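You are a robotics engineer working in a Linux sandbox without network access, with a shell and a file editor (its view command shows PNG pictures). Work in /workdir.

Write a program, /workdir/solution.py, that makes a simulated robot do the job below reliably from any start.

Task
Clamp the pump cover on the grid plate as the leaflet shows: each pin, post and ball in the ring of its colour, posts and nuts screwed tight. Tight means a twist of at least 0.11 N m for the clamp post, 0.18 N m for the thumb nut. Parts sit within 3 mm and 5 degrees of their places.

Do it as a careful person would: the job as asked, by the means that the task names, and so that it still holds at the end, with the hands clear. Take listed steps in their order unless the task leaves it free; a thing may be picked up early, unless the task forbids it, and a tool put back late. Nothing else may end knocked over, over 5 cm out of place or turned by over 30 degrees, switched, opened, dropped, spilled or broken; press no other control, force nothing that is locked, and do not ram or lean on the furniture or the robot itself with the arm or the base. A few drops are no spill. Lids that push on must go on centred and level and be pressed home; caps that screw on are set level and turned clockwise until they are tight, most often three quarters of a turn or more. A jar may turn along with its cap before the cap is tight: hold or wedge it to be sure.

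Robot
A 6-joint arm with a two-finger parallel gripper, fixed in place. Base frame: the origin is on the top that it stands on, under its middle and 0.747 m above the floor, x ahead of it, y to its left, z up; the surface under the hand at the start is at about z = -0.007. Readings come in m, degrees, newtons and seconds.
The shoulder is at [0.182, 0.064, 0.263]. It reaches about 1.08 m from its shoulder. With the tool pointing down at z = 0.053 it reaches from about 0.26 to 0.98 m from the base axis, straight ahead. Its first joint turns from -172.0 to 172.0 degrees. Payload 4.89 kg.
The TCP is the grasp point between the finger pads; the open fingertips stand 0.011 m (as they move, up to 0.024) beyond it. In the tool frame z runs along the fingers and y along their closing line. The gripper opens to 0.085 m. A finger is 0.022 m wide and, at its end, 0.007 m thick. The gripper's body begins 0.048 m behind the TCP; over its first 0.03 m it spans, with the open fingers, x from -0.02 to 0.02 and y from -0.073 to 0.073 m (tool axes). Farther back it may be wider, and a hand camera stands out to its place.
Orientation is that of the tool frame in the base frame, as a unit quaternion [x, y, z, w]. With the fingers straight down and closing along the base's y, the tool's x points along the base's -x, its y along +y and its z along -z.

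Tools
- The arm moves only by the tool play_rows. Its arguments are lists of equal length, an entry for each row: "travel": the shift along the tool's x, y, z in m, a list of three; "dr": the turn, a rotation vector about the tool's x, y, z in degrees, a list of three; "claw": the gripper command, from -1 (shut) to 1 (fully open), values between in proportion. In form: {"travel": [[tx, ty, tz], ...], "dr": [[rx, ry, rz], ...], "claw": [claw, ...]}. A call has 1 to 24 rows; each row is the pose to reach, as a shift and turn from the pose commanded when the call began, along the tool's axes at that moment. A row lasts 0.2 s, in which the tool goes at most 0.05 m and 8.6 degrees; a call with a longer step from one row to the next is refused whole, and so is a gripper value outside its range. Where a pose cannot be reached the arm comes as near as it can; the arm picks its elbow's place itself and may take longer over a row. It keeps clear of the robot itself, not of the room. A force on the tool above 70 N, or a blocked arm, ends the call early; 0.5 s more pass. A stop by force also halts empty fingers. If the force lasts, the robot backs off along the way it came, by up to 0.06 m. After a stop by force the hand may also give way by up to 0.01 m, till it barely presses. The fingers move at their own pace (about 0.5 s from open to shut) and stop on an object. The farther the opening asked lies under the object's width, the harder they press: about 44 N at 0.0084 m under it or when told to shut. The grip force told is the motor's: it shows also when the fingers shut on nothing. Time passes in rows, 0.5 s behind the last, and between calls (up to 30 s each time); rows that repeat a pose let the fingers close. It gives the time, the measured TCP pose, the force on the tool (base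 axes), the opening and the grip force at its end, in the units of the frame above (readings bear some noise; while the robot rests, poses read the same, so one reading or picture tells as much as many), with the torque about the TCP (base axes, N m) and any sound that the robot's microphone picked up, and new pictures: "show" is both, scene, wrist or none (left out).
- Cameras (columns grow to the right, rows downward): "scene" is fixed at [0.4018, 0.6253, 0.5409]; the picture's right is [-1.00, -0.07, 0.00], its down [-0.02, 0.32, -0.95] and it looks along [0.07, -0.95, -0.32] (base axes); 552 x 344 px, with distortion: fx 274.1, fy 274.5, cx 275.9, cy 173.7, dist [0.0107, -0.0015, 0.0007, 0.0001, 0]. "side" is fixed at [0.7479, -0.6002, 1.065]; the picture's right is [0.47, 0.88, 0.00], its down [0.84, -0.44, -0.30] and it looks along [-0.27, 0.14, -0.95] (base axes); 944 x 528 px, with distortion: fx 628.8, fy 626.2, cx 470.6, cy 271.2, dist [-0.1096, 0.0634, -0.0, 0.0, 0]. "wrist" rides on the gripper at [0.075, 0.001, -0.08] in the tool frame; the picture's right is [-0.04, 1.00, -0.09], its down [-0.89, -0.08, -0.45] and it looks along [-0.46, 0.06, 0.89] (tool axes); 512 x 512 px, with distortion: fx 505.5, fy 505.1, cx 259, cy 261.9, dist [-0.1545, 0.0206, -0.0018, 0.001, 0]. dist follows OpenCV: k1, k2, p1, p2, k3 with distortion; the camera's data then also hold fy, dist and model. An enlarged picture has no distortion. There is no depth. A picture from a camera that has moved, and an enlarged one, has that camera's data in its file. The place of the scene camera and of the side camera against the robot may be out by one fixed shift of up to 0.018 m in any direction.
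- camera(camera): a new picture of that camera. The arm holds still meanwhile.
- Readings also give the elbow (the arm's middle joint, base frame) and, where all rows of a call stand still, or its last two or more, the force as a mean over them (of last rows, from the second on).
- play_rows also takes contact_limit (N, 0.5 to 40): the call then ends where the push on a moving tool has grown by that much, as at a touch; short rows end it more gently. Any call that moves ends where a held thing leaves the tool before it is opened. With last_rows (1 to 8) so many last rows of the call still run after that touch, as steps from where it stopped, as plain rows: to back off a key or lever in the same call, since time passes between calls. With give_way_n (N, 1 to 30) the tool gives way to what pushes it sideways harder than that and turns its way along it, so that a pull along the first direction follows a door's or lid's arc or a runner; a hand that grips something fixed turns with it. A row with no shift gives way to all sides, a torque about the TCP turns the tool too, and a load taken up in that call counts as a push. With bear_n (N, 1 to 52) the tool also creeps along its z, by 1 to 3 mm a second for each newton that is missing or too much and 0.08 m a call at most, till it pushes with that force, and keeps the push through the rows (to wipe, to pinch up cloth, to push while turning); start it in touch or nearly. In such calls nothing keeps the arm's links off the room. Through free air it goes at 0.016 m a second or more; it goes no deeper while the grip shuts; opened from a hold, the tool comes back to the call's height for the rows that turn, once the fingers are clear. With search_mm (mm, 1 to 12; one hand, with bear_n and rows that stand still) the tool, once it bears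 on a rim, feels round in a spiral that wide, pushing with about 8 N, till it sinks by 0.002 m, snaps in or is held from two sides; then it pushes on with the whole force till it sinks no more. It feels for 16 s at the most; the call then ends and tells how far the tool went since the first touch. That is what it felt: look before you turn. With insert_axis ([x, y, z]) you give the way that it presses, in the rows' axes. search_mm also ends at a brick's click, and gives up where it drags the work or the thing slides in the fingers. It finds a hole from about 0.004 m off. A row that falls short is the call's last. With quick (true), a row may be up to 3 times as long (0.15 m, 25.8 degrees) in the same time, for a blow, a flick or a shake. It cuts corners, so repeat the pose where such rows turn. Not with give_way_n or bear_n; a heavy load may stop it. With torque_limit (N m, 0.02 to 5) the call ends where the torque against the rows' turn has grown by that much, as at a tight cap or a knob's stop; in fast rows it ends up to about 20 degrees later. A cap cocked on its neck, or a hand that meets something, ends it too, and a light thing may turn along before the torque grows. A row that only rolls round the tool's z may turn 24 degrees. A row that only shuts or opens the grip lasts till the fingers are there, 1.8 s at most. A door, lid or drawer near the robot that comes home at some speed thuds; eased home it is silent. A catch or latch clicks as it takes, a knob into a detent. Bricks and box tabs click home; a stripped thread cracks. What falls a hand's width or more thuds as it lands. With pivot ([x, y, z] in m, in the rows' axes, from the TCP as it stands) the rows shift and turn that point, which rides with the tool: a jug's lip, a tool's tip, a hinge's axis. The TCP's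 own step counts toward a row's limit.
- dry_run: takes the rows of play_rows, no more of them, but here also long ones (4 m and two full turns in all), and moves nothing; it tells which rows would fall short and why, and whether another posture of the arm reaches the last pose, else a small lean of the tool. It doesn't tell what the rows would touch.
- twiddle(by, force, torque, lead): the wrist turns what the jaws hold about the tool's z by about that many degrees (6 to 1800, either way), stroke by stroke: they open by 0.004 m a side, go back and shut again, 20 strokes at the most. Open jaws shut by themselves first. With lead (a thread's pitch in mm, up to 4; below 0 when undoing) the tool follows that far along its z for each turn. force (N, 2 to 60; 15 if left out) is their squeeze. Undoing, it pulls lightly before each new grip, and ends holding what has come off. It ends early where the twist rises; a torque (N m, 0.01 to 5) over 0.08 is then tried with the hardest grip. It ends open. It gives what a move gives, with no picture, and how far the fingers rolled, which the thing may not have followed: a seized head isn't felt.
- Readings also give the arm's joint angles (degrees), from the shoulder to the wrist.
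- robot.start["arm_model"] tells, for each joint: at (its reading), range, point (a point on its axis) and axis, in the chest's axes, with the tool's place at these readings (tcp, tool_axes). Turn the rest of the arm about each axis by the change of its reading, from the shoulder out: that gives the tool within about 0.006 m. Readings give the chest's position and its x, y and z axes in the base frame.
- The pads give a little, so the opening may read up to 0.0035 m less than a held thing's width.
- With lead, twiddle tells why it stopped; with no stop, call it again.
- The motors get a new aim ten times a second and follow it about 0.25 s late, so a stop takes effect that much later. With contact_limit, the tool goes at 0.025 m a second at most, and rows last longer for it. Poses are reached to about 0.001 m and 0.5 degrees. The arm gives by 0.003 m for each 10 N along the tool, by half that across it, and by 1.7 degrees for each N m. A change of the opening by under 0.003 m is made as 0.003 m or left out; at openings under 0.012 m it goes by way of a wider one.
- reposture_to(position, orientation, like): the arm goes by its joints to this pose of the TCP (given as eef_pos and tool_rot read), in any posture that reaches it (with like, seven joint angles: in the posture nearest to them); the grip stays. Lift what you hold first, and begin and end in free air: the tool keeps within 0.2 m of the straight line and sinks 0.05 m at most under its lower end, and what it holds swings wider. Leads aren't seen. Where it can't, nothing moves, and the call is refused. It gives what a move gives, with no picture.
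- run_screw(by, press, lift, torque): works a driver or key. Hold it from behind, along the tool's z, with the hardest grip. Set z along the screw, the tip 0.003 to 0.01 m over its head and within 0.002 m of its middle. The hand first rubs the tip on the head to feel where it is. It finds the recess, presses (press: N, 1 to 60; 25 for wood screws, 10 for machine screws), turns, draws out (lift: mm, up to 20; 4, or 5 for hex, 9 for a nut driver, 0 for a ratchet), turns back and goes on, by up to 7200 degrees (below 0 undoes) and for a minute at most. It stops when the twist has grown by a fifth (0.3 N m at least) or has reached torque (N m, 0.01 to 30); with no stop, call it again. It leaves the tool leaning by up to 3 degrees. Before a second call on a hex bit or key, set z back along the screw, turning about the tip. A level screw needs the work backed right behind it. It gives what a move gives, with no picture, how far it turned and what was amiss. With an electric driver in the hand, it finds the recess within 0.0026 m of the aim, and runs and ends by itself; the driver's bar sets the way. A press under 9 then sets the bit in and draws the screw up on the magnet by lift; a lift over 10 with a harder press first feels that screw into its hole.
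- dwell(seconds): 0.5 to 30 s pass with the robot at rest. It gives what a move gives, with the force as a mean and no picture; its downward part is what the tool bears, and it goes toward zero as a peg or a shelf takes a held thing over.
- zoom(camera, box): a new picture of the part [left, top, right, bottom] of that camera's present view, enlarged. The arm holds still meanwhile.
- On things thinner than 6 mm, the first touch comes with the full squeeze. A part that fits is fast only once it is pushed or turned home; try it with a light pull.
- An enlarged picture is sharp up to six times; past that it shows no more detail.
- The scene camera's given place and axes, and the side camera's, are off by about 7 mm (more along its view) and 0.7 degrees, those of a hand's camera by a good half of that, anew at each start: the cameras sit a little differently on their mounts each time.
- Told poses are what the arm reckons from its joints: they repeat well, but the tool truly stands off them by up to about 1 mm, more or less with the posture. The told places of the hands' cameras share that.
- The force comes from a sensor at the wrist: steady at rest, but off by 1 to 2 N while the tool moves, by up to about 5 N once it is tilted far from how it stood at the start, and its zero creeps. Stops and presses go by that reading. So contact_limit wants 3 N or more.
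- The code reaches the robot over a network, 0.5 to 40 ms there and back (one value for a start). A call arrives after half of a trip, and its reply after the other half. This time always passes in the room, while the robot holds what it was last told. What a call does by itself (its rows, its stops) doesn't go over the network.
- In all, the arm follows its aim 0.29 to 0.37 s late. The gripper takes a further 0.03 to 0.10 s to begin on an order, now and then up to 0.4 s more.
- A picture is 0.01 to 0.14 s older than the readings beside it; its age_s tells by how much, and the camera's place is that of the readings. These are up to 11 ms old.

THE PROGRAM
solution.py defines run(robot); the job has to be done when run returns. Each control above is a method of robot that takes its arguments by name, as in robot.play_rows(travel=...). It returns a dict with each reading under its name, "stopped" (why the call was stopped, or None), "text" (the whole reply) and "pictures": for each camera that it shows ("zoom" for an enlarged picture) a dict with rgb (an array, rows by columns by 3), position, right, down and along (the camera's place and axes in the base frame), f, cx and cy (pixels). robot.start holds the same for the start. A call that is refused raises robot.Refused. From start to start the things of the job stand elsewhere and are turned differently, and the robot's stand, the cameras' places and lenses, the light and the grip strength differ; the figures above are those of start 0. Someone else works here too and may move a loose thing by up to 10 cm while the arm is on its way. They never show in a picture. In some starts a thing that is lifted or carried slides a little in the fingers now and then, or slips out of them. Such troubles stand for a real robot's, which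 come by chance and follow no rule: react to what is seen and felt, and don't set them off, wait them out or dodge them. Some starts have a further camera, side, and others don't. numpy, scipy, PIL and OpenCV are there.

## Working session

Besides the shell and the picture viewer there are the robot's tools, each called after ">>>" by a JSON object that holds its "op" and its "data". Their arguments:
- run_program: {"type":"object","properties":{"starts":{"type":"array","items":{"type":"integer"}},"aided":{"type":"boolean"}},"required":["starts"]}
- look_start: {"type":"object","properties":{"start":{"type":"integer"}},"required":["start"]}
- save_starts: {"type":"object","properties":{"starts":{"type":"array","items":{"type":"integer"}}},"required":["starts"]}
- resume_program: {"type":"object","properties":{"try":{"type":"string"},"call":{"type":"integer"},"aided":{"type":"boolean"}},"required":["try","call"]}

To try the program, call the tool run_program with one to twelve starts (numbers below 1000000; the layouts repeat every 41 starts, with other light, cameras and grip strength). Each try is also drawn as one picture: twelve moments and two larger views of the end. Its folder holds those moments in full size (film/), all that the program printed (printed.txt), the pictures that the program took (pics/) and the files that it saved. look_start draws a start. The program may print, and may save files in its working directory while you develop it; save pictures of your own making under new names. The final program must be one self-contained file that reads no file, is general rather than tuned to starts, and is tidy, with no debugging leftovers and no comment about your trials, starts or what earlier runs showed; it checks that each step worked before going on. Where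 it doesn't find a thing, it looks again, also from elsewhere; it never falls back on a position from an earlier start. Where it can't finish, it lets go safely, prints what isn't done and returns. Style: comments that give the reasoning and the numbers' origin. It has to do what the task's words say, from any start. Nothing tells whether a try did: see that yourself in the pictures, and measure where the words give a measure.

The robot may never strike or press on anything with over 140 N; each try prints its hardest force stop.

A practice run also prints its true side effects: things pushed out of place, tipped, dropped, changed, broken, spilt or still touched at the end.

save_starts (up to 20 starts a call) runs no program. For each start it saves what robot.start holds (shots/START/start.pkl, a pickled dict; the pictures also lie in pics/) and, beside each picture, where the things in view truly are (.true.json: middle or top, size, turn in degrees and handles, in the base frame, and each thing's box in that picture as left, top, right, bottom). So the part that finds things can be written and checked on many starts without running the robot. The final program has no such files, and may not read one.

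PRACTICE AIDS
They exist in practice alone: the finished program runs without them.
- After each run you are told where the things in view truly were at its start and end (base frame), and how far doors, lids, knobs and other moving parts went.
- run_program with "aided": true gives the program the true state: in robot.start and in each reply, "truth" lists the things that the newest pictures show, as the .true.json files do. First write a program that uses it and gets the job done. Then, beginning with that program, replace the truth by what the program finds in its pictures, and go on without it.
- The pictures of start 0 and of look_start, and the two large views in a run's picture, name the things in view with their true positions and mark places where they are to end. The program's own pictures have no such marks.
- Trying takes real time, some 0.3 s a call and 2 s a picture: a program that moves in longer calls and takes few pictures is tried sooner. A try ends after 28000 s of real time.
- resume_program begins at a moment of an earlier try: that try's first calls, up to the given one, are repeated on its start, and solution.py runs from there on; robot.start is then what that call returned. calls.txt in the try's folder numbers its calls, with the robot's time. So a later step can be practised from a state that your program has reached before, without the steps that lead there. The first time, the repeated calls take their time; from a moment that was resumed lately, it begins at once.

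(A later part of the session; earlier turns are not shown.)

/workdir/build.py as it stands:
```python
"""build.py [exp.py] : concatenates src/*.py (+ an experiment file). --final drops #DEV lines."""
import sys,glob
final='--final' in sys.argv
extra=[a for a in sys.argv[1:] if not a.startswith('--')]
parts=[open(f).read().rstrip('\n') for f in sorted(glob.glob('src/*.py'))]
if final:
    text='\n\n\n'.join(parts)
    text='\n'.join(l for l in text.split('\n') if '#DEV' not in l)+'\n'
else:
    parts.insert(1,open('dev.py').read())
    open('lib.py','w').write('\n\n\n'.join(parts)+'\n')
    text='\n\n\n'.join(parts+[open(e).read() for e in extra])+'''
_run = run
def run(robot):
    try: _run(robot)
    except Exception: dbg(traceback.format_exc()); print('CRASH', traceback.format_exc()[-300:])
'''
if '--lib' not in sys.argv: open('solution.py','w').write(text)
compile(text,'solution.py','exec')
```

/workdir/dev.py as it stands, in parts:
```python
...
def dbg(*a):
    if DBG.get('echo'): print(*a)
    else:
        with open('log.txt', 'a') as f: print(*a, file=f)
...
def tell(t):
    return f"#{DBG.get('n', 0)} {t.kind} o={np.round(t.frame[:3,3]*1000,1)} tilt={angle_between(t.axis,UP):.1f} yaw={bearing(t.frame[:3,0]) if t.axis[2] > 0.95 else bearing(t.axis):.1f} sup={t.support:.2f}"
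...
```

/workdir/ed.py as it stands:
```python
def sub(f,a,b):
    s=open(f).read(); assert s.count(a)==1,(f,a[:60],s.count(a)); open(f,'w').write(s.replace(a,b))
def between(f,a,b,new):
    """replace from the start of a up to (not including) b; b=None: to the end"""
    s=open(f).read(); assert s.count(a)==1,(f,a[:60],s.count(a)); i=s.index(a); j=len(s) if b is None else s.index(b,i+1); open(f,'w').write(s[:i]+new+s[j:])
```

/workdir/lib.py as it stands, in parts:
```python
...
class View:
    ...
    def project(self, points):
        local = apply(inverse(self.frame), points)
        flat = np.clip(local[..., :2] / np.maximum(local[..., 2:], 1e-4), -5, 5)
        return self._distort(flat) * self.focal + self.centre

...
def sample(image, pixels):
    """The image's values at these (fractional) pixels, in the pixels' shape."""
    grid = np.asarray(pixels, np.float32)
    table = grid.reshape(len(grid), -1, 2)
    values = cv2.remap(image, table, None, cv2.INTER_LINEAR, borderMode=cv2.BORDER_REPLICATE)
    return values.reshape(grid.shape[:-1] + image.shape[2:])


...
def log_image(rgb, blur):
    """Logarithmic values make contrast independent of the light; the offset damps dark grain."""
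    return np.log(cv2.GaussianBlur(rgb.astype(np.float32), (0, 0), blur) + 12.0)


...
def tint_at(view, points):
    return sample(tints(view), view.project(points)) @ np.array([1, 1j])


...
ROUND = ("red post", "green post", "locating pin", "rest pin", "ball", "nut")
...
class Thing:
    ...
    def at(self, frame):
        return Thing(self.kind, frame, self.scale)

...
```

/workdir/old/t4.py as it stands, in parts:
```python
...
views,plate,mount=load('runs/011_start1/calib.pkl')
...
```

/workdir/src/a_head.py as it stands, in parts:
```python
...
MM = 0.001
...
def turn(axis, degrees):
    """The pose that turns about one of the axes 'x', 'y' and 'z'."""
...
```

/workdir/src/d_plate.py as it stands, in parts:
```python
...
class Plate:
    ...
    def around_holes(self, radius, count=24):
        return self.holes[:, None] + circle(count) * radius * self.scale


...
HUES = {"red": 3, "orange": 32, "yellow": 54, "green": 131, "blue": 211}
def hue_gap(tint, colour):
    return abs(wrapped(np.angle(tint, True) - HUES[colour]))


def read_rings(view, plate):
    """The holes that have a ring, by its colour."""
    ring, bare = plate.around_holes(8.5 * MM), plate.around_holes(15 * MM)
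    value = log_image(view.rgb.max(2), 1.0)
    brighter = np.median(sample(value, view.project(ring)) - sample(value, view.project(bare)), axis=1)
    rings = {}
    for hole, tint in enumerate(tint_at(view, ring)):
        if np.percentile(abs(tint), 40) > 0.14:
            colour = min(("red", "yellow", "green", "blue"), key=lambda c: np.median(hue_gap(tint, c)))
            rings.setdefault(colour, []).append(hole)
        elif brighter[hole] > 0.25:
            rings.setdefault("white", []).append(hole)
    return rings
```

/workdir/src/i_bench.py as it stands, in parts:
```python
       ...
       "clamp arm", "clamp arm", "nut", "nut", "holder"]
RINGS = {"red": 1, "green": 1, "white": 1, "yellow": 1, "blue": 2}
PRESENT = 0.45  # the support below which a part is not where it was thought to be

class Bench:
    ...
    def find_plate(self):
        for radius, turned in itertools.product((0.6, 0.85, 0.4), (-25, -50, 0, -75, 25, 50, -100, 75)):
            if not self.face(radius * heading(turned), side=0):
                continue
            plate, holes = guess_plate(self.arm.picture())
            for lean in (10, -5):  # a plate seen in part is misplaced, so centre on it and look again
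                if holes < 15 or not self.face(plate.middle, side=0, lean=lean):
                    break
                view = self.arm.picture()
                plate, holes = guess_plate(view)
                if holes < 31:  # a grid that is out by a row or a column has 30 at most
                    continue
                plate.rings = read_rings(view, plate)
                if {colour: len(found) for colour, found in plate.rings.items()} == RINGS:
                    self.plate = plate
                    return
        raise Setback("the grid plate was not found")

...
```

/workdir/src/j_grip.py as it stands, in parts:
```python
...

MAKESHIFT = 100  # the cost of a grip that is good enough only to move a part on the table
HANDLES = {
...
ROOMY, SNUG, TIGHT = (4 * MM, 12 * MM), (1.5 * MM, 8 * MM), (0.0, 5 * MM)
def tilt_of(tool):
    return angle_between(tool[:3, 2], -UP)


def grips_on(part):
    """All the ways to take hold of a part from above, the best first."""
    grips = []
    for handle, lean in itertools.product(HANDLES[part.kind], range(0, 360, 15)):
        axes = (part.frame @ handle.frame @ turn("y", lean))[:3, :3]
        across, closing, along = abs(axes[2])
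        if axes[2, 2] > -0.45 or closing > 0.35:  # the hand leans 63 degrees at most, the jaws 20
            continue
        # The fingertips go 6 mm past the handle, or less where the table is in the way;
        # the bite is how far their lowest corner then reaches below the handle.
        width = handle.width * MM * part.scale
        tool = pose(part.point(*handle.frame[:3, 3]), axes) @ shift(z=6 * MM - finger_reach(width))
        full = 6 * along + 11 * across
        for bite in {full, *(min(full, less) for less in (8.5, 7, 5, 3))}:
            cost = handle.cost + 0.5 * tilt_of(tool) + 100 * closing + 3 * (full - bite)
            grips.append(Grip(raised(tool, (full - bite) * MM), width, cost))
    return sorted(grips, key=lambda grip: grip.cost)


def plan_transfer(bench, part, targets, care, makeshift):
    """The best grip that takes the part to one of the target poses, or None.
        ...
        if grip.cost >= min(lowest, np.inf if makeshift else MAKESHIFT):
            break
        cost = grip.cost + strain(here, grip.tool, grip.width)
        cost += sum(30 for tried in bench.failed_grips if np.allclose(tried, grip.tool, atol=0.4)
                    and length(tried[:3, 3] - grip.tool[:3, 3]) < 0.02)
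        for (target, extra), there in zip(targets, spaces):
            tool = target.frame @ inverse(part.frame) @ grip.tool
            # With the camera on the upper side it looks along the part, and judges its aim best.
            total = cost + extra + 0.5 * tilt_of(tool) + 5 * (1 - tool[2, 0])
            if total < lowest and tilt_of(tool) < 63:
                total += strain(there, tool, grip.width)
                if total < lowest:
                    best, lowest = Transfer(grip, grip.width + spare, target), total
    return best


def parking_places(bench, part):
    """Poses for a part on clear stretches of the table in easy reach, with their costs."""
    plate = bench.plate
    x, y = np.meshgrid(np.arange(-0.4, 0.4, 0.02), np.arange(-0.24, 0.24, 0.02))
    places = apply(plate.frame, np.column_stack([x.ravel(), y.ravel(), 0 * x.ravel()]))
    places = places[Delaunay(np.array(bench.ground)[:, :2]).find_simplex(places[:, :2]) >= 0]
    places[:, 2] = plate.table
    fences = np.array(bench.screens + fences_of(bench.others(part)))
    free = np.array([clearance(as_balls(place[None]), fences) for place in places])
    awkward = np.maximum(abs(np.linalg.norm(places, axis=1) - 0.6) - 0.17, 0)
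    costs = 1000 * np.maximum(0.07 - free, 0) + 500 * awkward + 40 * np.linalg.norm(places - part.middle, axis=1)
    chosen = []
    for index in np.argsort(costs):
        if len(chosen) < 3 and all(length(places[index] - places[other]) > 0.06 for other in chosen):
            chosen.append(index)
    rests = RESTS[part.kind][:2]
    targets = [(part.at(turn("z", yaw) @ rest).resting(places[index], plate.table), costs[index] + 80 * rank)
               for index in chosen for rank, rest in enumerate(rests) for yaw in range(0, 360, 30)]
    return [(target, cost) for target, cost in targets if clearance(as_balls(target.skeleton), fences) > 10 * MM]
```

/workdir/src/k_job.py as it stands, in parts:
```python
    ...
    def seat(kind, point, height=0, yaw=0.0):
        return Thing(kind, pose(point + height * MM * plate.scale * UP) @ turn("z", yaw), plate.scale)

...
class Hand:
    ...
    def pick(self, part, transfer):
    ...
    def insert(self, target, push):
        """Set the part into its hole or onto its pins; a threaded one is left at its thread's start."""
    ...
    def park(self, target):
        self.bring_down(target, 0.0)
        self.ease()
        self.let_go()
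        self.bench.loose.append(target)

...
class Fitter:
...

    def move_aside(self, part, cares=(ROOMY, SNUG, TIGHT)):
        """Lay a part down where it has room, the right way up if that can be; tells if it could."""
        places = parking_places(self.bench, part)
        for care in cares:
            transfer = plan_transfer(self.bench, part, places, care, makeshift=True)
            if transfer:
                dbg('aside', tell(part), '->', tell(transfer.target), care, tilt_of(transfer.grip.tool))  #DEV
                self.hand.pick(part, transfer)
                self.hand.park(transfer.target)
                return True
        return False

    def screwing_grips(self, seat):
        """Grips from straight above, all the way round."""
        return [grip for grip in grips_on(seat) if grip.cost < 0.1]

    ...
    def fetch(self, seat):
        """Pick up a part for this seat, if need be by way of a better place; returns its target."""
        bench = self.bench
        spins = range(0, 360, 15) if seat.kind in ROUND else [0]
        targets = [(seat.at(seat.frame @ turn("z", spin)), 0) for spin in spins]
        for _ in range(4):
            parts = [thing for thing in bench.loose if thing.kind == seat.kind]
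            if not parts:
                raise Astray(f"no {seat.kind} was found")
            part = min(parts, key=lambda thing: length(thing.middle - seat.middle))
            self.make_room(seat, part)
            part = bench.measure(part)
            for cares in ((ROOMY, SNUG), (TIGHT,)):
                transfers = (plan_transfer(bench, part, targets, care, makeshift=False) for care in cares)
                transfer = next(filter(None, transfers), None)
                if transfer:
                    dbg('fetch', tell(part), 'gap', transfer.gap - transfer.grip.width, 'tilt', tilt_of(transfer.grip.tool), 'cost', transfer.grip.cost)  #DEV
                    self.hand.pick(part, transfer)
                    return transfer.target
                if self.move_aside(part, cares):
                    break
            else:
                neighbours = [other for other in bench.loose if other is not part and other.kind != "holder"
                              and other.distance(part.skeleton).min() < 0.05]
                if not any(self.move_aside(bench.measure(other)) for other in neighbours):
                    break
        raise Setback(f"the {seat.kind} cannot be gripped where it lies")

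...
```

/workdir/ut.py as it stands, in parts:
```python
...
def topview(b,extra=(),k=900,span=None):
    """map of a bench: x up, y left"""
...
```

View /workdir/view/a.png

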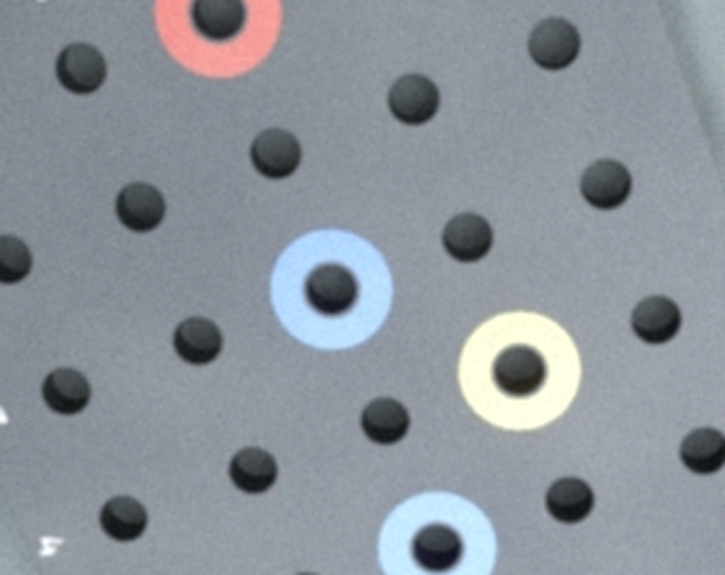

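```bash
cd /workdir && export OMP_NUM_THREADS=1 OPENBLAS_NUM_THREADS=1 && cat > /tmp/e.py <<'EOF'
import sys; sys.path.insert(0,'/workdir')
from ed import *
between('src/d_plate.py','def read_rings',None,'''RINGS = {"red": 1, "green": 1, "yellow": 1, "blue": 2, "white": 1}


def read_rings(view, plate):
    """The holes that have a ring, by its colour, or None. Glare pales the rings, so they go by rank."""
    ring, bare = plate.around_holes(8.5 * MM), plate.around_holes(15 * MM)
    value = log_image(view.rgb.max(2), 1.0)
    brighter = sample(value, view.project(ring)) - sample(value, view.project(bare))
    tint = tint_at(view, ring)
    rings = {}
    for colour, count in RINGS.items():
        merit = np.median(abs(tint) * (hue_gap(tint, colour) < 25) if colour in HUES else brighter / 3, axis=1)
        merit[sum(rings.values(), [])] = 0
        rings[colour] = np.argsort(-merit)[:count].tolist()
        if merit[rings[colour]].min() < 0.07:
            return None
    return rings
''')
sub('src/i_bench.py','''RINGS = {"red": 1, "green": 1, "white": 1, "yellow": 1, "blue": 2}
''','')
sub('src/i_bench.py','''                if {colour: len(found) for colour, found in plate.rings.items()} == RINGS:''','''                if plate.rings:''')
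sub('src/j_grip.py','''def grips_on(part):''','''def tilt_cost(tool):
    """Squared, so that the quarter turn of a lying part is shared evenly between picking and placing."""
    return tilt_of(tool) ** 2 / 60


def grips_on(part):''')
sub('src/j_grip.py','handle.cost + 0.5 * tilt_of(tool) +','handle.cost + tilt_cost(tool) +')
sub('src/j_grip.py','cost + extra + 0.5 * tilt_of(tool) +','cost + extra + tilt_cost(tool) +')
sub('src/j_grip.py','MAKESHIFT = 100 ','MAKESHIFT = 130 ')
sub('src/j_grip.py','''def parking_places(''','''def seat_targets(seat):
    spins = range(0, 360, 15) if seat.kind in ROUND else [0]
    return [(seat.at(seat.frame @ turn("z", spin)), 0) for spin in spins]


def parking_places(''')
between('src/k_job.py','    def move_aside(','    def screwing_grips','''    def move_aside(self, part, cares=(ROOMY, SNUG, TIGHT), seat=None):
        """Lay a part down where it has room, and from where it can go on to its seat; tells if it could."""
        places = parking_places(self.bench, part)
        for care in cares:
            while transfer := plan_transfer(self.bench, part, places, care, makeshift=True):
                after = copy.copy(self.bench)
                after.loose = [transfer.target if thing is part else thing for thing in after.loose]
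                if seat is None or plan_transfer(after, transfer.target, seat_targets(seat), SNUG, makeshift=False):
                    dbg('aside', tell(part), '->', tell(transfer.target), care, tilt_of(transfer.grip.tool))  #DEV
                    self.hand.pick(part, transfer)
                    self.hand.park(transfer.target)
                    return True
                places = [place for place in places if place[0] is not transfer.target]
        return False

''')
sub('src/k_job.py','''        spins = range(0, 360, 15) if seat.kind in ROUND else [0]
        targets = [(seat.at(seat.frame @ turn("z", spin)), 0) for spin in spins]
''','''        targets = seat_targets(seat)
''')
sub('src/k_job.py','if self.move_aside(part, cares):','if self.move_aside(part, cares, seat):')
EOF
python3 /tmp/e.py && python3 build.py && python3 --version && time python3 t4.py 2>&1 | grep -v '^fetch\|^aside'
```

```text
Python 3.13.15
41 18s green:15/15 g12 c4 h65 | PARK | green:30/60 g12 c22 h64 | PARK | red p:30/60 g12 c22 h80 | locat:15/15 g12 c4 h80 | locat:15/15 g12 c4 h95
43 12s green:15/15 g12 c4 h50 | PARK | green:45/45 g12 c44 h67 | FAIL the red post cannot be gripped where it lies | locat:45/45 g12 c49 h65
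48 7s green:30/60 g12 c38 h71 | red p:30/60 g12 c22 h71 | ball:34/30 g8 c31 h75 | clamp:15/15 g12 c31 h110
13 10s green:31/30 g12 c182 h56 | PARK | green:30/60 g12 c22 h69 | red p:45/45 g12 c44 h72
17 7s green:45/45 g8 c55 h71 | red p:30/60 g12 c22 h67 | locat:15/15 g12 c4 h95 | clamp:30/30 g12 c38 h100
44 7s green:30/60 g12 c22 h65 | red p:30/60 g12 c22 h65 | ball:30/30 g12 c15 h67 | locat:15/15 g12 c4 h69 | clamp:15/15 g12 c21 h97
45 11s green:45/45 g8 c61 h73 | PARK | PARK | red p:30/60 g12 c22 h69 | locat:15/15 g12 c4 h95 | clamp:15/15 g12 c21 h102
46 12s green:45/45 g12 c44 h71 | PARK | red p:15/15 g12 c4 h54 | PARK | red p:30/60 g12 c22 h68 | nut:15/15 g12 c4 h112
47 9s green:30/60 g12 c22 h65 | PARK | red p:30/60 g12 c22 h65 | clamp:30/30 g12 c156 h50 | PARK
50 10s green:45/45 g12 c44 h70 | red p:30/30 g12 c168 h54 | PARK | red p:45/45 g12 c44 h70
53 16s green:2/15 g12 c4 h65 | PARK | green:45/45 g12 c44 h75 | red p:30/60 g12 c22 h80 | locat:15/15 g12 c4 h95 | clamp:30/30 g8 c58 h110
55 12s green:45/45 g12 c55 h74 | PARK | red p:30/60 g12 c22 h70 | PARK | ball:30/60 g12 c22 h65
56 11s green:30/60 g12 c22 h70 | locat:7/15 g12 c1 h80 | PARK | red p:30/60 g12 c22 h70 | PARK | ball:30/60 g12 c22 h65
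60 6s green:60/30 g12 c72 h72 | red p:45/45 g12 c44 h70 | cover:15/15 g12 c4 h110
real	1m47.809s
user	3m29.235s
sys	0m0.917s
```

```bash
cd /workdir && python3 - <<'EOF'
from ed import *
sub('src/j_grip.py','100 * closing + 3 * (full - bite)','100 * closing + 0.4 * (full - bite) ** 2')
sub('src/k_job.py','if grip.cost < 0.1]','if grip.cost < 0.01]')
EOF
python3 build.py
```

```text
(no output)
```

>>> {"op": "run_program", "data": {"starts": [44,17,60]}}

```text
start 44: the program ran to its end; ended at 1177 s after 570 calls; force stops 0; side effects: none; picture: runs/017_start44/film.png
truly, at the start (base frame, m): locating pin middle [0.361, -0.234, 0.013], turned 34.0 degrees; locating pin middle [0.267, -0.221, 0.013], turned -40.0 degrees; rest pin middle [0.484, 0.007, 0.008], turned 89.0 degrees; tooling ball middle [0.267, -0.046, 0.022], turned -107.0 degrees; pump cover middle [0.821, 0.094, 0.006], turned -18.0 degrees; clamp arm middle [0.753, -0.227, -0.003], turned -113.0 degrees; clamp arm middle [0.959, -0.183, -0.003], turned 142.0 degrees; clamp post middle [0.409, -0.217, 0.003], turned 105.0 degrees; thumb nut middle [0.525, -0.239, 0.001], turned 62.0 degrees; clamp post middle [0.663, 0.02, 0.003], turned -126.0 degrees; thumb nut middle [0.819, -0.047, 0.001], turned -117.0 degrees; fixture leaflet middle [0.414, 0.18, 0.116], turned -1.0 degrees; pin holder middle [0.309, -0.123, 0.001], turned 8.0 degrees
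truly, at the end (base frame, m): locating pin middle [0.539, -0.132, 0.016], turned 98.0 degrees; locating pin middle [0.595, -0.125, 0.016], turned -23.0 degrees; rest pin middle [0.563, -0.1, 0.011], turned -170.0 degrees; tooling ball middle [0.631, -0.178, 0.025], turned -22.0 degrees; pump cover middle [0.565, -0.118, 0.04], turned 7.0 degrees; clamp arm middle [0.632, -0.12, 0.043], turned -172.0 degrees; clamp arm middle [0.502, -0.138, 0.043], turned 8.0 degrees; clamp post middle [0.483, -0.14, 0.027], turned -133.0 degrees; thumb nut middle [0.581, -0.257, 0.001], turned 64.0 degrees; clamp post middle [0.651, -0.117, 0.027], turned -119.0 degrees; thumb nut middle [0.819, -0.047, 0.001], turned -117.0 degrees; pin holder middle [0.309, -0.123, 0.001], turned 8.0 degrees
Setback with the clamp arm: the clamp arm does not sit right.
Setback with the clamp arm: the clamp arm is no longer where it was.
Setback with the clamp arm: the clamp arm is no longer where it was.
Setback with the clamp arm: the nut is no longer where it was.
Setback with the clamp arm: the clamp arm cannot be gripped where it lies.
Setback with the clamp arm: the clamp arm cannot be gripped where it lies.
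Setback with the clamp arm: the clamp arm is no longer where it was.
Not finished: the clamp arm could not be fitted.

start 17: the program ran to its end; ended at 122 s after 65 calls; force stops 0; side effects: none; picture: runs/017_start17/film.png
truly, at the start (base frame, m): locating pin middle [0.264, -0.539, 0.016], turned 111.0 degrees; locating pin middle [0.312, -0.197, 0.016], turned -79.0 degrees; rest pin middle [0.408, -0.56, 0.011], turned 91.0 degrees; tooling ball middle [0.318, -0.401, 0.026], turned 48.0 degrees; pump cover middle [0.787, -0.331, 0.009], turned -104.0 degrees; clamp arm middle [0.905, -0.432, 0.0], turned 39.0 degrees; clamp arm middle [0.618, -0.275, 0.0], turned -40.0 degrees; clamp post middle [0.398, -0.276, 0.006], turned -176.0 degrees; thumb nut middle [0.719, -0.479, 0.005], turned -171.0 degrees; clamp post middle [0.443, -0.507, 0.006], turned -139.0 degrees; thumb nut middle [0.743, -0.409, 0.005], turned 109.0 degrees; pin holder middle [0.244, -0.306, 0.004], turned -49.0 degrees
truly, at the end (base frame, m): locating pin middle [0.264, -0.539, 0.016], turned 111.0 degrees; locating pin middle [0.312, -0.197, 0.016], turned -79.0 degrees; rest pin middle [0.408, -0.56, 0.011], turned 91.0 degrees; tooling ball middle [0.318, -0.401, 0.026], turned 48.0 degrees; pump cover middle [0.787, -0.331, 0.009], turned -104.0 degrees; clamp arm middle [0.905, -0.432, 0.0], turned 39.0 degrees; clamp arm middle [0.618, -0.275, 0.0], turned -40.0 degrees; clamp post middle [0.398, -0.276, 0.006], turned -176.0 degrees; thumb nut middle [0.719, -0.479, 0.005], turned -171.0 degrees; clamp post middle [0.443, -0.507, 0.006], turned -139.0 degrees; thumb nut middle [0.743, -0.409, 0.005], turned 109.0 degrees; pin holder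 middle [0.244, -0.306, 0.004], turned -49.0 degrees; fixture leaflet middle [0.534, -0.093, 0.12], turned -13.0 degrees
CRASH  ~~~~~~~~~~~~^^^^^^^^^^^^^^^^^^^^^^^^^^
  File "solution.py", line 1119, in spots
    return self.ground[peaks][np.argsort(-stir[peaks])]
           ~~~~~~~~~~~^^^^^^^
IndexError: boolean index did not match indexed array along axis 0; size of axis is 152 but size of corresponding boolean axis is 4

start 60: the program ran to its end; ended at 1818 s after 725 calls; force stops 0; side effects: none; picture: runs/017_start60/film.png
truly, at the start (base frame, m): locating pin middle [0.563, -0.33, 0.016], turned -7.0 degrees; locating pin middle [0.495, -0.234, 0.016], turned 77.0 degrees; rest pin middle [0.351, -0.325, 0.011], turned 165.0 degrees; tooling ball middle [0.577, -0.053, 0.025], turned -145.0 degrees; pump cover middle [0.97, -0.205, 0.009], turned 67.0 degrees; clamp arm middle [0.664, -0.011, 0.001], turned 0.0 degrees; clamp arm middle [0.793, -0.034, 0.001], turned 113.0 degrees; clamp post middle [0.371, -0.062, 0.006], turned -59.0 degrees; thumb nut middle [0.83, -0.129, 0.005], turned -82.0 degrees; clamp post middle [0.244, -0.111, 0.006], turned 58.0 degrees; thumb nut middle [0.886, 0.131, 0.005], turned -133.0 degrees; pin holder middle [0.378, -0.167, 0.004], turned 31.0 degrees
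truly, at the end (base frame, m): locating pin middle [0.645, -0.131, 0.019], turned -172.0 degrees; locating pin middle [0.591, -0.143, 0.019], turned -98.0 degrees; rest pin middle [0.612, -0.11, 0.014], turned -86.0 degrees; tooling ball middle [0.684, -0.18, 0.028], turned -86.0 degrees; pump cover middle [0.616, -0.126, 0.042], turned 12.0 degrees; clamp arm middle [0.681, -0.125, 0.045], turned -167.0 degrees; clamp arm middle [0.557, -0.15, 0.045], turned 10.0 degrees; clamp post middle [0.536, -0.155, 0.029], turned -3.0 degrees; thumb nut middle [0.699, -0.12, 0.059], turned 136.0 degrees; clamp post middle [0.699, -0.12, 0.029], turned -32.0 degrees; thumb nut middle [0.536, -0.155, 0.059], turned -55.0 degrees; pin holder middle [0.378, -0.167, 0.004], turned 31.0 degrees; fixture leaflet middle [0.638, 0.211, 0.126], turned 8.0 degrees
Setback with the green post: the green post is no longer where it was.
Setback with the rest pin: the rest pin is no longer where it was.
Setback with the locating pin: the locating pin is not in the fingers.
The cover is clamped.
```

```bash
cd /workdir
ls runs/017_start60 | head -8; ls runs/017_start60 | wc -l; cut -c1-210 runs/017_start60/log.txt | head -120
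```

```text
calls.txt
film
film.png
log.txt
o001.pkl
o001_measure.jpg
o002.pkl
o002_hover.jpg
164
calib [35, 35, 35, 33, 33, 28] [ 0.6181 -0.1369  0.0078] 11.762960820341243 0.9244237018389585 1.336298979539186e-05
spot [0.8847 0.128  0.0078] #0 nut o=[885.3 131.4  -5.6] tilt=0.7 yaw=0.0 sup=0.71 [('rest pin', 0.25), ('clamp arm', 0.28), ('nut', 0.71)]
spot [ 0.8308 -0.1283  0.0078] #0 nut o=[ 830.3 -129.4   -5.8] tilt=1.9 yaw=-0.0 sup=0.71 [('rest pin', 0.24), ('clamp arm', 0.16), ('nut', 0.71)]
spot [ 0.6377 -0.0102  0.0078] #0 clamp arm o=[644.6  -9.6  -4.7] tilt=0.8 yaw=-0.4 sup=0.78 [('clamp arm', 0.78)]
spot [ 0.9638 -0.2028  0.0078] #0 cover o=[ 979.9 -209.    -6. ] tilt=0.3 yaw=66.7 sup=0.85 [('ball', 0.24), ('cover', 0.85)]
spot [ 0.8009 -0.058   0.0078] #0 clamp arm o=[801.  -51.8  -4.5] tilt=0.3 yaw=112.5 sup=0.83 [('clamp arm', 0.83)]
spot [ 0.3509 -0.3253  0.0078] #0 rest pin o=[ 352.8 -325.8    3.6] tilt=0.5 yaw=-0.0 sup=0.95 [('rest pin', 0.95)]
spot [ 0.4399 -0.1638  0.0078] #0 holder o=[ 378.6 -167.4   -5.2] tilt=0.0 yaw=31.0 sup=0.00 [('rest pin', 0.95)]
spot [ 0.5667 -0.3314  0.0078] #0 locating pin o=[ 564.2 -329.4    4. ] tilt=0.1 yaw=-0.0 sup=0.76 [('locating pin', 0.76)]
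spot [ 0.4953 -0.2339  0.0078] None [('locating pin', 0.31), ('locating pin', 0.3)]
spot [ 0.3595 -0.0477  0.0078] #0 red post o=[361.4 -43.    4.3] tilt=89.9 yaw=-59.5 sup=0.64 [('red post', 0.64), ('red post', 0.6)]
spot [ 0.2337 -0.1301  0.0078] #0 green post o=[ 235.4 -126.8    5.7] tilt=90.4 yaw=58.4 sup=0.68 [('green post', 0.68), ('green post', 0.41)]
spot [ 0.5851 -0.0518  0.0078] #0 ball o=[577.3 -52.1   5.1] tilt=0.4 yaw=-0.0 sup=0.72 [('ball', 0.72)]
spot [0.1776 0.0165 0.0078] None []
spot [0.178  0.0881 0.0078] None []
spot [0.3206 0.0412 0.0078] None []
spot [ 1.2328 -0.2438  0.0078] None []
spot [ 0.5455 -0.3767  0.0078] None []
spot [0.3528 0.0581 0.0078] None []
spot [ 0.5614 -0.5266  0.0078] None []
spot [ 0.234  -0.4262  0.0078] None []
spot [ 0.5096 -0.5476  0.0078] None []
spot [ 0.4859 -0.5321  0.0078] None []
spot [ 1.1721 -0.2462  0.0078] None []
spot [ 1.1649 -0.3345  0.0078] None []
spot [ 0.8147 -0.3206  0.0078] None []
spot [0.8543 0.1268 0.0078] None []
spot [0.4458 0.0775 0.0078] None []
spot [ 1.1176 -0.3035  0.0078] None []
spot [ 0.3301 -0.4216  0.0078] None []
spot [ 0.9983 -0.3437  0.0078] None []
spot [ 0.3819 -0.5231  0.0078] None []
spot [ 1.2049 -0.3058  0.0078] None []
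spot [ 0.6728 -0.3502  0.0078] None []
spot [ 0.6956 -0.5089  0.0078] None []
spot [ 1.0913 -0.3243  0.0078] None []
spot [ 1.1429 -0.2778  0.0078] None []
spot [ 0.9616 -0.2901  0.0078] None []
spot [ 0.625  -0.5134  0.0078] None []
spot [ 0.9234 -0.3031  0.0078] None []
spot [ 1.129  -0.2603  0.0078] None []
spot [ 0.9648 -0.4528  0.0078] None []
cannot face [ 0.1255 -0.0668  0.0078] 0
spot [ 0.4953 -0.2339  0.0078] #0 locating pin o=[ 496.3 -233.7    4.4] tilt=0.1 yaw=0.0 sup=0.76 [('locating pin', 0.76)]
spot [ 0.5792 -0.0479  0.0078] #0 ball o=[577.  -52.1   3.7] tilt=1.2 yaw=-0.0 sup=0.64 [('ball', 0.64), ('ball', 0.36)]
=== green post attempt 0 at 564s, real 324s
measured #1 green post o=[ 233.8 -128.4    5.5] tilt=90.1 yaw=58.5 sup=0.78 [-1.5444 -1.595  -0.1154]
fetch #1 green post o=[ 233.8 -128.4    5.5] tilt=90.0 yaw=58.5 sup=0.00 gap 0.012000000000000004 tilt 60.00000001327798 cost 66.48437048361595
 hover #2 green post o=[ 233.3 -129.     5.5] tilt=90.0 yaw=59.9 sup=0.40 [-0.9948 -0.4231 -0.    ]
SETBACK the green post is no longer where it was
=== green post attempt 1 at 640s, real 361s
measured #3 green post o=[ 233.7 -127.4    4.2] tilt=89.7 yaw=58.2 sup=0.79 [-0.0699  0.9524 -1.1489]
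fetch #3 green post o=[ 233.7 -127.4    4.3] tilt=90.0 yaw=58.2 sup=0.00 gap 0.012000000000000004 tilt 59.99999830506237 cost 66.48436703800579
 hover #4 green post o=[ 230.9 -128.3    4.3] tilt=90.0 yaw=58.0 sup=0.69 [-2.6904 -0.9377  0.    ]
    [659s] {'contact_limit': 5} [249.3 -98.8  21.1] F [2.7, 2.5, -0.3] op 0.0323 
    [660s] {'contact_limit': 5} [249.  -99.7  17.6] F [2.4, 2.4, 0.1] op 0.0323 
 lowered [ 0.0111 -0.3446  0.2684]
 gripped 0.0205 0.0200599943299054 48.6
 in hand [-0.2104 -0.1028 -0.2131] [ 0.0148  0.4173 -0.0087] 0.6864406779661016
 over [-0.322  -0.6019  9.4394]
    [672s] {'contact_limit': 4} [ 686.7 -123.1   49.3] F [2.0, 0.1, 1.8] op 0.0201 stopped in row 4: CONTACT
 touched [0.178  0.1981 8.0394]
    [689s] {'bear_n': 8, 'search_mm': 3} [ 685.7 -122.3   48.3] F [2.93, -0.29, 7.8] op 0.0201 the tool went since the first touch: [-0.0006, 0.0007, -0.0006]
 searched [0.2422 0.4736 7.4243]
 eased [-12.1019   2.6037  -6.8621] [6.87 3.16 7.83]
 hover #6 green post o=[ 698.9 -119.7   15.2] tilt=0.0 yaw=0.0 sup=0.79 [-0.6379  0.221  -0.    ]
    [701s] {'contact_limit': 5} [ 699.2 -119.6   55.8] F [0.7, -0.7, 0.2] op 0.0317 
    [702s] {'contact_limit': 5} [ 698.4 -119.6   51.9] F [0.3, 0.1, 1.0] op 0.0317 
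 lowered [-0.5346  0.0825  0.2085]
    [763s] {'by': 1080} [ 699.4 -120.1   47.5] F [0.87, -0.42, 0.7] op 0.0297 fingers rolled: 1060.0 | strokes: 7
    [820s] {'by': 1080} [ 699.2 -119.5   45. ] F [0.19, 0.51, 0.69] op 0.0297 fingers rolled: 627.0 | strokes: 6 | stopped: the twist at the wrist rose to the torque asked for
inspect #7 green post o=[ 698.2 -118.7    7.8] tilt=2.9 yaw=0.0 sup=0.78 [-1.3229  1.2157  0.0252] 0.0011993720897674758
=== red post attempt 0 at 828s, real 475s
measured #8 red post o=[361.5 -43.2   5.7] tilt=90.2 yaw=-59.9 sup=0.78 [ 0.0281 -0.3103  1.3067]
fetch #8 red post o=[361.5 -43.2   5.6] tilt=90.0 yaw=-59.9 sup=0.00 gap 0.012000000000000004 tilt 45.0000001768541 cost 38.70845639085462
 hover #9 red post o=[361.8 -43.3   5.6] tilt=90.0 yaw=-59.7 sup=0.78 [ 0.3531 -0.0546  0.    ]
    [841s] {'contact_limit': 5} [377.5 -70.2  25.5] F [1.9, 1.1, 0.4] op 0.0323 
    [843s] {'contact_limit': 5} [377.9 -70.3  22.3] F [1.7, 1.1, 1.7] op 0.0323 
 lowered [ 0.3108 -0.0601  0.4171]
 gripped 0.0205 0.0200599943299054 49.1
 in hand [-0.1096 -0.2596 -0.0832] [-0.0144 -0.1974  0.0143] 0.7021276595744681
 over [ 0.0407 -0.4592  9.9066]
    [854s] {'contact_limit': 4} [ 528.5 -168.7   47.6] F [3.0, -0.1, 1.9] op 0.0201 stopped in row 4: CONTACT
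 touched [ 0.3407 -0.6592  8.4066]
    [859s] {'bear_n': 8, 'search_mm': 3} [ 528.8 -169.    47.4] F [1.23, 0.32, 9.04] op 0.0201 the tool went since the first touch: [0.0003, -0.0002, -0.0001] | stopped in row 8: it sank and bears again, or is 
 searched [ 0.4509 -0.6065  8.3175]
 eased [-0.4065 -1.285   0.1607] [ 1.32 -0.26  0.18]
 hover #11 red post o=[ 535.8 -153.3   16.1] tilt=0.0 yaw=-0.0 sup=0.77 [-0.882   0.4829 -0.    ]
    [871s] {'contact_limit': 5} [ 536.2 -153.1   56.3] F [-0.1, -0.5, 0.7] op 0.0317 
    [872s] {'contact_limit': 5} [ 535.4 -153.1   52.3] F [0.9, 0.0, 0.8] op 0.0317 
 lowered [-0.3887  0.2427 -0.284 ]
    [934s] {'by': 1080} [ 536.  -154.1   48.6] F [0.68, -0.22, 0.47] op 0.0297 fingers rolled: 1050.0 | strokes: 7
    [991s] {'by': 1080} [ 536.3 -153.7   45.9] F [0.26, -0.68, 1.39] op 0.0297 fingers rolled: 627.0 | strokes: 6 | stopped: the twist at the wrist rose to the torque asked for
inspect #12 red post o=[ 535.7 -153.     7.6] tilt=2.9 yaw=0.0 sup=0.78 [-0.9563  0.8419 -0.1854] 0.0012497117397762914
=== ball attempt 0 at 999s, real 579s
measured #13 ball o=[576.7 -52.5   5.5] tilt=0.2 yaw=0.0 sup=0.87 [ 0.0363 -0.217   1.8755]
fetch #13 ball o=[576.7 -52.5   5.5] tilt=0.0 yaw=-58.8 sup=0.00 gap 0.012 tilt 0.0 cost 2.553156199395813e-17
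 hover #14 ball o=[576.7 -52.6   5.5] tilt=0.0 yaw=-58.8 sup=0.82 [-0.0594 -0.0338  0.    ]
    [1014s] {'contact_limit': 5} [577.  -52.9  41.4] F [1.1, -1.1, 0.9] op 0.029 
    [1015s] {'contact_limit': 5} [576.9 -52.6  38.6] F [0.4, -1.0, 1.6] op 0.029 
 lowered [ 0.2366 -0.048   0.7269]
 gripped 0.0168 0.017009396113836835 48.3
 in hand [ 0.871  -0.1219  0.7787] [ 0.0009 -0.414  -0.0006] 0.664
 over [-0.0797  0.2362 13.1939]
    [1026s] {'contact_limit': 4} [ 683.9 -179.9   43.1] F [0.9, -0.8, 1.4] op 0.0168 stopped in row 15: CONTACT
 touched [-0.6797 -0.1638  1.5939]
    [1029s] {'contact_limit': 20} [ 683.9 -180.1   43.1] F [0.8, -0.9, 2.3] op 0.0168 stopped in row 8: CONTACT
 pressed [-0.7061 -0.3628  1.5946]
 eased [-0.6595  0.2613 -1.2453] [0.67 0.26 1.24]
inspect #16 ball o=[ 684.2 -179.9    8.5] tilt=0.0 yaw=0.0 sup=0.82 [0.4459 0.004  0.7551] 0.0
=== rest pin attempt 0 at 1040s, real 605s
measured #17 rest pin o=[ 351.5 -325.1    5.6] tilt=0.2 yaw=-0.0 sup=0.94 [-1.3366  0.7398  1.9652]
fetch #17 rest pin o=[ 351.4 -325.     5.6] tilt=0.0 yaw=134.2 sup=0.00 gap 0.012 tilt 0.0 cost 2.315112111770211e-17
 hover #18 rest pin o=[ 351.4 -325.     5.6] tilt=0.0 yaw=134.2 sup=0.00 [0. 0. 0.]
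SETBACK the rest pin is no longer where it was
spot [ 0.3856 -0.3691  0.0078] #18 rest pin o=[ 395.9 -377.7    2.2] tilt=90.6 yaw=130.0 sup=0.75 [('rest pin', 0.75)]
=== rest pin attempt 1 at 1093s, real 639s
measured #19 rest pin o=[ 395.1 -376.6    3.5] tilt=90.2 yaw=129.8 sup=0.82 [-0.8334  1.0234  1.3273]
fetch #19 rest pin o=[ 395.1 -376.6    3.5] tilt=90.0 yaw=129.8 sup=0.00 gap 0.012 tilt 30.00000034023517 cost 20.464617547581287
 hover #20 rest pin o=[ 396.  -377.3    3.5] tilt=90.0 yaw=130.0 sup=0.92 [ 0.9005 -0.6192  0.    ]
```

```bash
cd /workdir && cut -c1-250 runs/017_start17/log.txt | uniq -c | head -40
```

```text
      1 calib [35, 35, 35, 35, 35, 32] [ 0.5128 -0.4141  0.0092] -12.367782878999044 0.9899173538841255 1.5595887725060754e-05
      1 spot [ 0.7185 -0.4797  0.0092] #0 nut o=[ 718.7 -479.7   -6. ] tilt=1.1 yaw=0.0 sup=0.70 [('rest pin', 0.25), ('clamp arm', 0.16), ('nut', 0.7)]
      1 spot [ 0.7444 -0.4086  0.0092] #0 nut o=[ 741.7 -408.6   -5.4] tilt=1.0 yaw=110.8 sup=0.68 [('rest pin', 0.24), ('nut', 0.67), ('cover', 0.12), ('rest pin', 0.28), ('clamp arm', 0.18), ('nut', 0.68)]
      1 spot [ 0.2325 -0.2451  0.0092] #0 holder o=[ 242.9 -303.5   -4.6] tilt=0.0 yaw=-49.4 sup=0.00 [('rest pin', 0.24), ('nut', 0.67), ('cover', 0.12), ('rest pin', 0.28), ('clamp arm', 0.18), ('nut', 0.68)]
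      1 spot [ 0.4042 -0.5592  0.0092] #0 rest pin o=[ 408.4 -560.     5.2] tilt=1.0 yaw=0.0 sup=0.81 [('rest pin', 0.81)]
      2 cannot face [ 0.879  -0.4483  0.0092] 6
      1 spot [ 0.879  -0.4483  0.0092] None [('rest pin', 0.81)]
      2 cannot face [ 0.2642 -0.5439  0.0092] 6
      1 spot [ 0.2642 -0.5439  0.0092] None [('rest pin', 0.81)]
      2 cannot face [ 0.598  -0.2587  0.0092] 6
      1 spot [ 0.598  -0.2587  0.0092] None [('rest pin', 0.81)]
      2 cannot face [ 0.429  -0.493   0.0092] 6
      1 spot [ 0.429  -0.493   0.0092] None [('rest pin', 0.81)]
      2 cannot face [ 0.4502 -0.513   0.0092] 6
      1 spot [ 0.4502 -0.513   0.0092] None [('rest pin', 0.81)]
      2 cannot face [ 0.7659 -0.357   0.0092] 6
      1 spot [ 0.7659 -0.357   0.0092] None [('rest pin', 0.81)]
      2 cannot face [ 0.9228 -0.4119  0.0092] 6
      1 spot [ 0.9228 -0.4119  0.0092] None [('rest pin', 0.81)]
      2 cannot face [ 0.7836 -0.2994  0.0092] 6
      1 spot [ 0.7836 -0.2994  0.0092] None [('rest pin', 0.81)]
      2 cannot face [ 0.3208 -0.4027  0.0092] 6
      1 spot [ 0.3208 -0.4027  0.0092] None [('rest pin', 0.81)]
      2 cannot face [ 0.787  -0.3309  0.0092] 6
      1 spot [ 0.787  -0.3309  0.0092] None [('rest pin', 0.81)]
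      2 cannot face [ 0.6356 -0.2977  0.0092] 6
      1 spot [ 0.6356 -0.2977  0.0092] None [('rest pin', 0.81)]
      2 cannot face [ 0.3849 -0.2734  0.0092] 6
      1 spot [ 0.3849 -0.2734  0.0092] None [('rest pin', 0.81)]
      2 cannot face [ 0.4202 -0.2761  0.0092] 6
      1 spot [ 0.4202 -0.2761  0.0092] None [('rest pin', 0.81)]
      2 cannot face [-0.1367 -0.4815  0.0092] 6
      1 spot [-0.1367 -0.4815  0.0092] None [('rest pin', 0.81)]
      2 cannot face [ 0.7969 -0.3791  0.0092] 6
      1 spot [ 0.7969 -0.3791  0.0092] None [('rest pin', 0.81)]
      2 cannot face [ 0.821  -0.2923  0.0092] 6
      1 spot [ 0.821  -0.2923  0.0092] None [('rest pin', 0.81)]
      2 cannot face [ 0.3099 -0.1956  0.0092] 6
      1 spot [ 0.3099 -0.1956  0.0092] None [('rest pin', 0.81)]
      2 cannot face [-0.1635 -0.6036  0.0092] 6
```

```bash
cd /workdir && cat > lg.sh <<'EOF'
#!/bin/bash
# lg.sh folder [from-pattern] : compact log
grep -v "contact_limit': 5}.*op [0-9.]* $" $1/log.txt | grep -v '^ lowered\|^ gripped\|^ over' | sed -E 's/([0-9]\.[0-9]{3})[0-9]+/\1/g; s/  +/ /g' | sed -n "/${2:-.}/,\$p" | cut -c1-${W:-170}
EOF
chmod +x lg.sh; ./lg.sh runs/017_start60 'rest pin attempt 1' | grep -v '^fetch\|^measured\| hover'; tail -4 runs/017_start17/calls.txt | cut -c1-400
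```

```text
=== rest pin attempt 1 at 1093s, real 639s
 [1110s] {'contact_limit': 5} [ 381.1 -359.3 22.6] F [2.1, -1.0, 3.3] op 0.029 stopped in row 3: CONTACT
 in hand [-0.36 -0.117 -0.310] [0.001 0.176 0.003] 0.878
 [1126s] {'contact_limit': 4} [622.3 -92.5 41. ] F [2.9, 1.7, 1.5] op 0.016 stopped in row 6: CONTACT
 touched [0.356 0.570 9.557]
 [1130s] {'bear_n': 8, 'search_mm': 3} [620.9 -94. 30.4] F [1.45, 1.09, 6.41] op 0.016 the tool went since the first touch: [-0.001, -0.001, -0.010] | stopped in row 8: i
 searched [-1.362 -1.207 -0.712]
 [1133s] {'contact_limit': 30} [620.9 -93.7 28.8] F [-5.9, 2.3, 26.7] op 0.016 
 pressed [-1.605 -1.214 -1.982]
 eased [24.382 7.351 -8.626] [-2.3 -2.92 13.45]
inspect #22 rest pin o=[ 612.1 -109.3 8.6] tilt=0.3 yaw=-0.0 sup=0.96 [-0.358 0.367 0.849] 1.707e-06
=== locating pin attempt 0 at 1147s, real 677s
 in hand [ 0.416 -0.115 0.389] [-0.014 -0.488 -0.000] 0.814
 [1179s] {'contact_limit': 4} [ 592.1 -142.4 50.2] F [0.0, -0.7, 1.9] op 0.016 stopped in row 5: CONTACT
 touched [ 0.202 -0.255 10.552]
 [1183s] {'bear_n': 8, 'search_mm': 3} [ 591.3 -141.9 40.8] F [-1.8, -0.56, 7.33] op 0.016 the tool went since the first touch: [-0.000, 0.000, -0.009] | stopped in row 8
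 searched [-0.429 0.052 1.151 ]
 [1185s] {'contact_limit': 20} [ 591.3 -142.3 40.8] F [-4.8, 0.1, 19.2] op 0.016 
 pressed [-0.438 -0.284 1.150]
 eased [ 5.224 2.857 -18.191] [0.28 0.15 7.49]
inspect #26 locating pin o=[ 590.6 -142.6 9.2] tilt=0.5 yaw=0.0 sup=0.94 [-0.350 -0.078 1.405] 5.122e-06
=== locating pin attempt 0 at 1196s, real 707s
 [1220s] {} [ 592.6 -257.5 64.9] F [0.5, -2.0, 1.1] op 0.0 stopped in row 19: the held thing left the tool
SETBACK the locating pin is not in the fingers
spot [ 0.590 -0.275 0.007] #28 locating pin o=[ 587.9 -273.8 4.1] tilt=0.3 yaw=-0.0 sup=0.79 [('locating pin', 0.79)]
=== locating pin attempt 1 at 1263s, real 747s
 in hand [ 0.362 -0.168 0.294] [-0.012 -0.128 -0.000] 0.839
 [1296s] {'contact_limit': 4} [ 646.2 -131.6 48.6] F [0.0, -0.7, 0.4] op 0.016 stopped in row 7: CONTACT
 touched [ 0.332 -0.562 8.540]
 [1301s] {'bear_n': 8, 'search_mm': 3} [ 645. -131.6 40.2] F [-0.41, 0.28, 7.72] op 0.016 the tool went since the first touch: [-0.001, -0.000, 0.000] | stopped in row 8:
 searched [-0.342 -0.363 0.135 ]
 [1304s] {'contact_limit': 30} [ 645.7 -131.4 39.7] F [-2.0, 1.0, 23.1] op 0.016 
 pressed [ 0.421 -0.163 -0.365]
 eased [ 2.800 2.642 -21.852] [0.51 0.9 9.53]
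inspect #32 locating pin o=[ 645.1 -130.9 8.4] tilt=0.2 yaw=0.0 sup=0.97 [-0.208 0.294 0.599] 0.0
=== cover attempt 0 at 1315s, real 782s
 in hand [ 0.165 -0.202 0.216] [ 0.062 0.159 -0.067] 0.778
 [1347s] {'contact_limit': 4} [ 619.6 -131.8 65.5] F [1.0, -0.2, 0.8] op 0.029 stopped in row 16: CONTACT
 touched [0.141 0.401 0.038]
 eased [-0.115 0.381 -1.645] [-0.19 0.63 1.56]
inspect #36 cover o=[ 618. -136.3 27.7] tilt=0.2 yaw=12.1 sup=0.92 [-0.148 0.575 -0.431] 0.311
=== clamp arm attempt 0 at 1356s, real 810s
 in hand [ 0.185 -0.087 0.145] [-0.001 0.369 -0.011] 0.89
 [1386s] {'contact_limit': 4} [ 682.3 -123.9 66. ] F [1.4, -0.7, 3.0] op 0.018 stopped in row 21: CONTACT
 touched [ 0.634 -0.177 0.882]
 eased [-0.407 -0.057 -2.538] [-0.4 -0.03 2.54]
inspect #40 clamp arm o=[ 700.2 -120.5 40.8] tilt=1.8 yaw=-168.4 sup=0.75 [ 0.59 -0.568 1.579] 0.154
=== clamp arm attempt 0 at 1396s, real 833s
 in hand [ 0.127 -0.031 0.112] [-0.002 0.701 0.004] 0.89
 [1431s] {'contact_limit': 4} [ 553.7 -149.8 65.8] F [1.9, -0.3, 1.6] op 0.018 stopped in row 21: CONTACT
 touched [-0.201 0.404 1.155]
 eased [-0.983 0.033 -0.872] [0.95 0.23 0.88]
inspect #44 clamp arm o=[ 536.8 -153.4 40.4] tilt=1.0 yaw=11.2 sup=0.89 [0.131 0.376 1.204] 0.527
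=== nut attempt 0 at 1441s, real 859s
 in hand [ 0.298 -0.178 0.246 ] [-0.008 -0.346 -0.000] 0.793
 [1470s] {'contact_limit': 4} [ 699.1 -119.6 86.1] F [0.6, 0.3, 1.2] op 0.023 stopped in row 6: CONTACT
 touched [0.075 0.638 6.245]
 [1475s] {'bear_n': 8, 'search_mm': 3} [ 698.9 -119.6 86. ] F [-0.82, -0.05, 8.59] op 0.023 the tool went since the first touch: [-0.000, 0.0, 0.0] | stopped in row 8: it
 searched [0.082 0.509 6.148]
 eased [-0.255 0.687 -0.129] [-0.07 -0.73 0.13]
 [1552s] {'by': 1080} [ 699.5 -119.9 82. ] F [0.88, -1.72, 1.14] op 0.035 fingers rolled: 1060.0 | strokes: 7
 [1617s] {'by': 1080} [ 698.9 -119.5 79.6] F [1.43, -1.49, 1.25] op 0.035 fingers rolled: 755.0 | strokes: 7 | stopped: the twist at the wrist rose to the torque asked fo
inspect #49 nut o=[ 700.1 -119.1 48.9] tilt=1.5 yaw=-0.0 sup=0.94 [0.508 0.783 0.398 ] 0.000
=== nut attempt 0 at 1625s, real 1028s
 in hand [ 0.116 -0.168 0.115] [ 0.002 0.374 -0.000] 0.739
 [1663s] {'contact_limit': 4} [ 536.8 -153.6 86.9] F [1.3, -0.4, 1.2] op 0.023 stopped in row 4: CONTACT
 touched [0.112 0.408 7.517]
 [1669s] {'bear_n': 8, 'search_mm': 3} [ 536.5 -153.5 86.8] F [1.14, 0.27, 8.29] op 0.023 the tool went since the first touch: [-0.000, 0.000, -0.000] | stopped in row 8:
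 searched [0.051 0.371 7.417]
 eased [ 0.421 1.576 -0.758] [ 1.15 -1.15 0.77]
 [1744s] {'by': 1080} [ 536.2 -154.1 81.7] F [0.56, -1.1, 1.39] op 0.035 fingers rolled: 1050.0 | strokes: 7
 [1809s] {'by': 1080} [ 536.1 -153.4 79.3] F [1.48, -1.86, 0.94] op 0.035 fingers rolled: 749.0 | strokes: 7 | stopped: the twist at the wrist rose to the torque asked fo
inspect #54 nut o=[ 536.9 -153.9 49.6] tilt=0.6 yaw=0.0 sup=0.87 [ 0.181 -0.052 1.144] 1.216e-05
62 118.0 s zoom
63 118.1 s dry_run
64 121.5 s play_rows
65 121.5 s zoom
```

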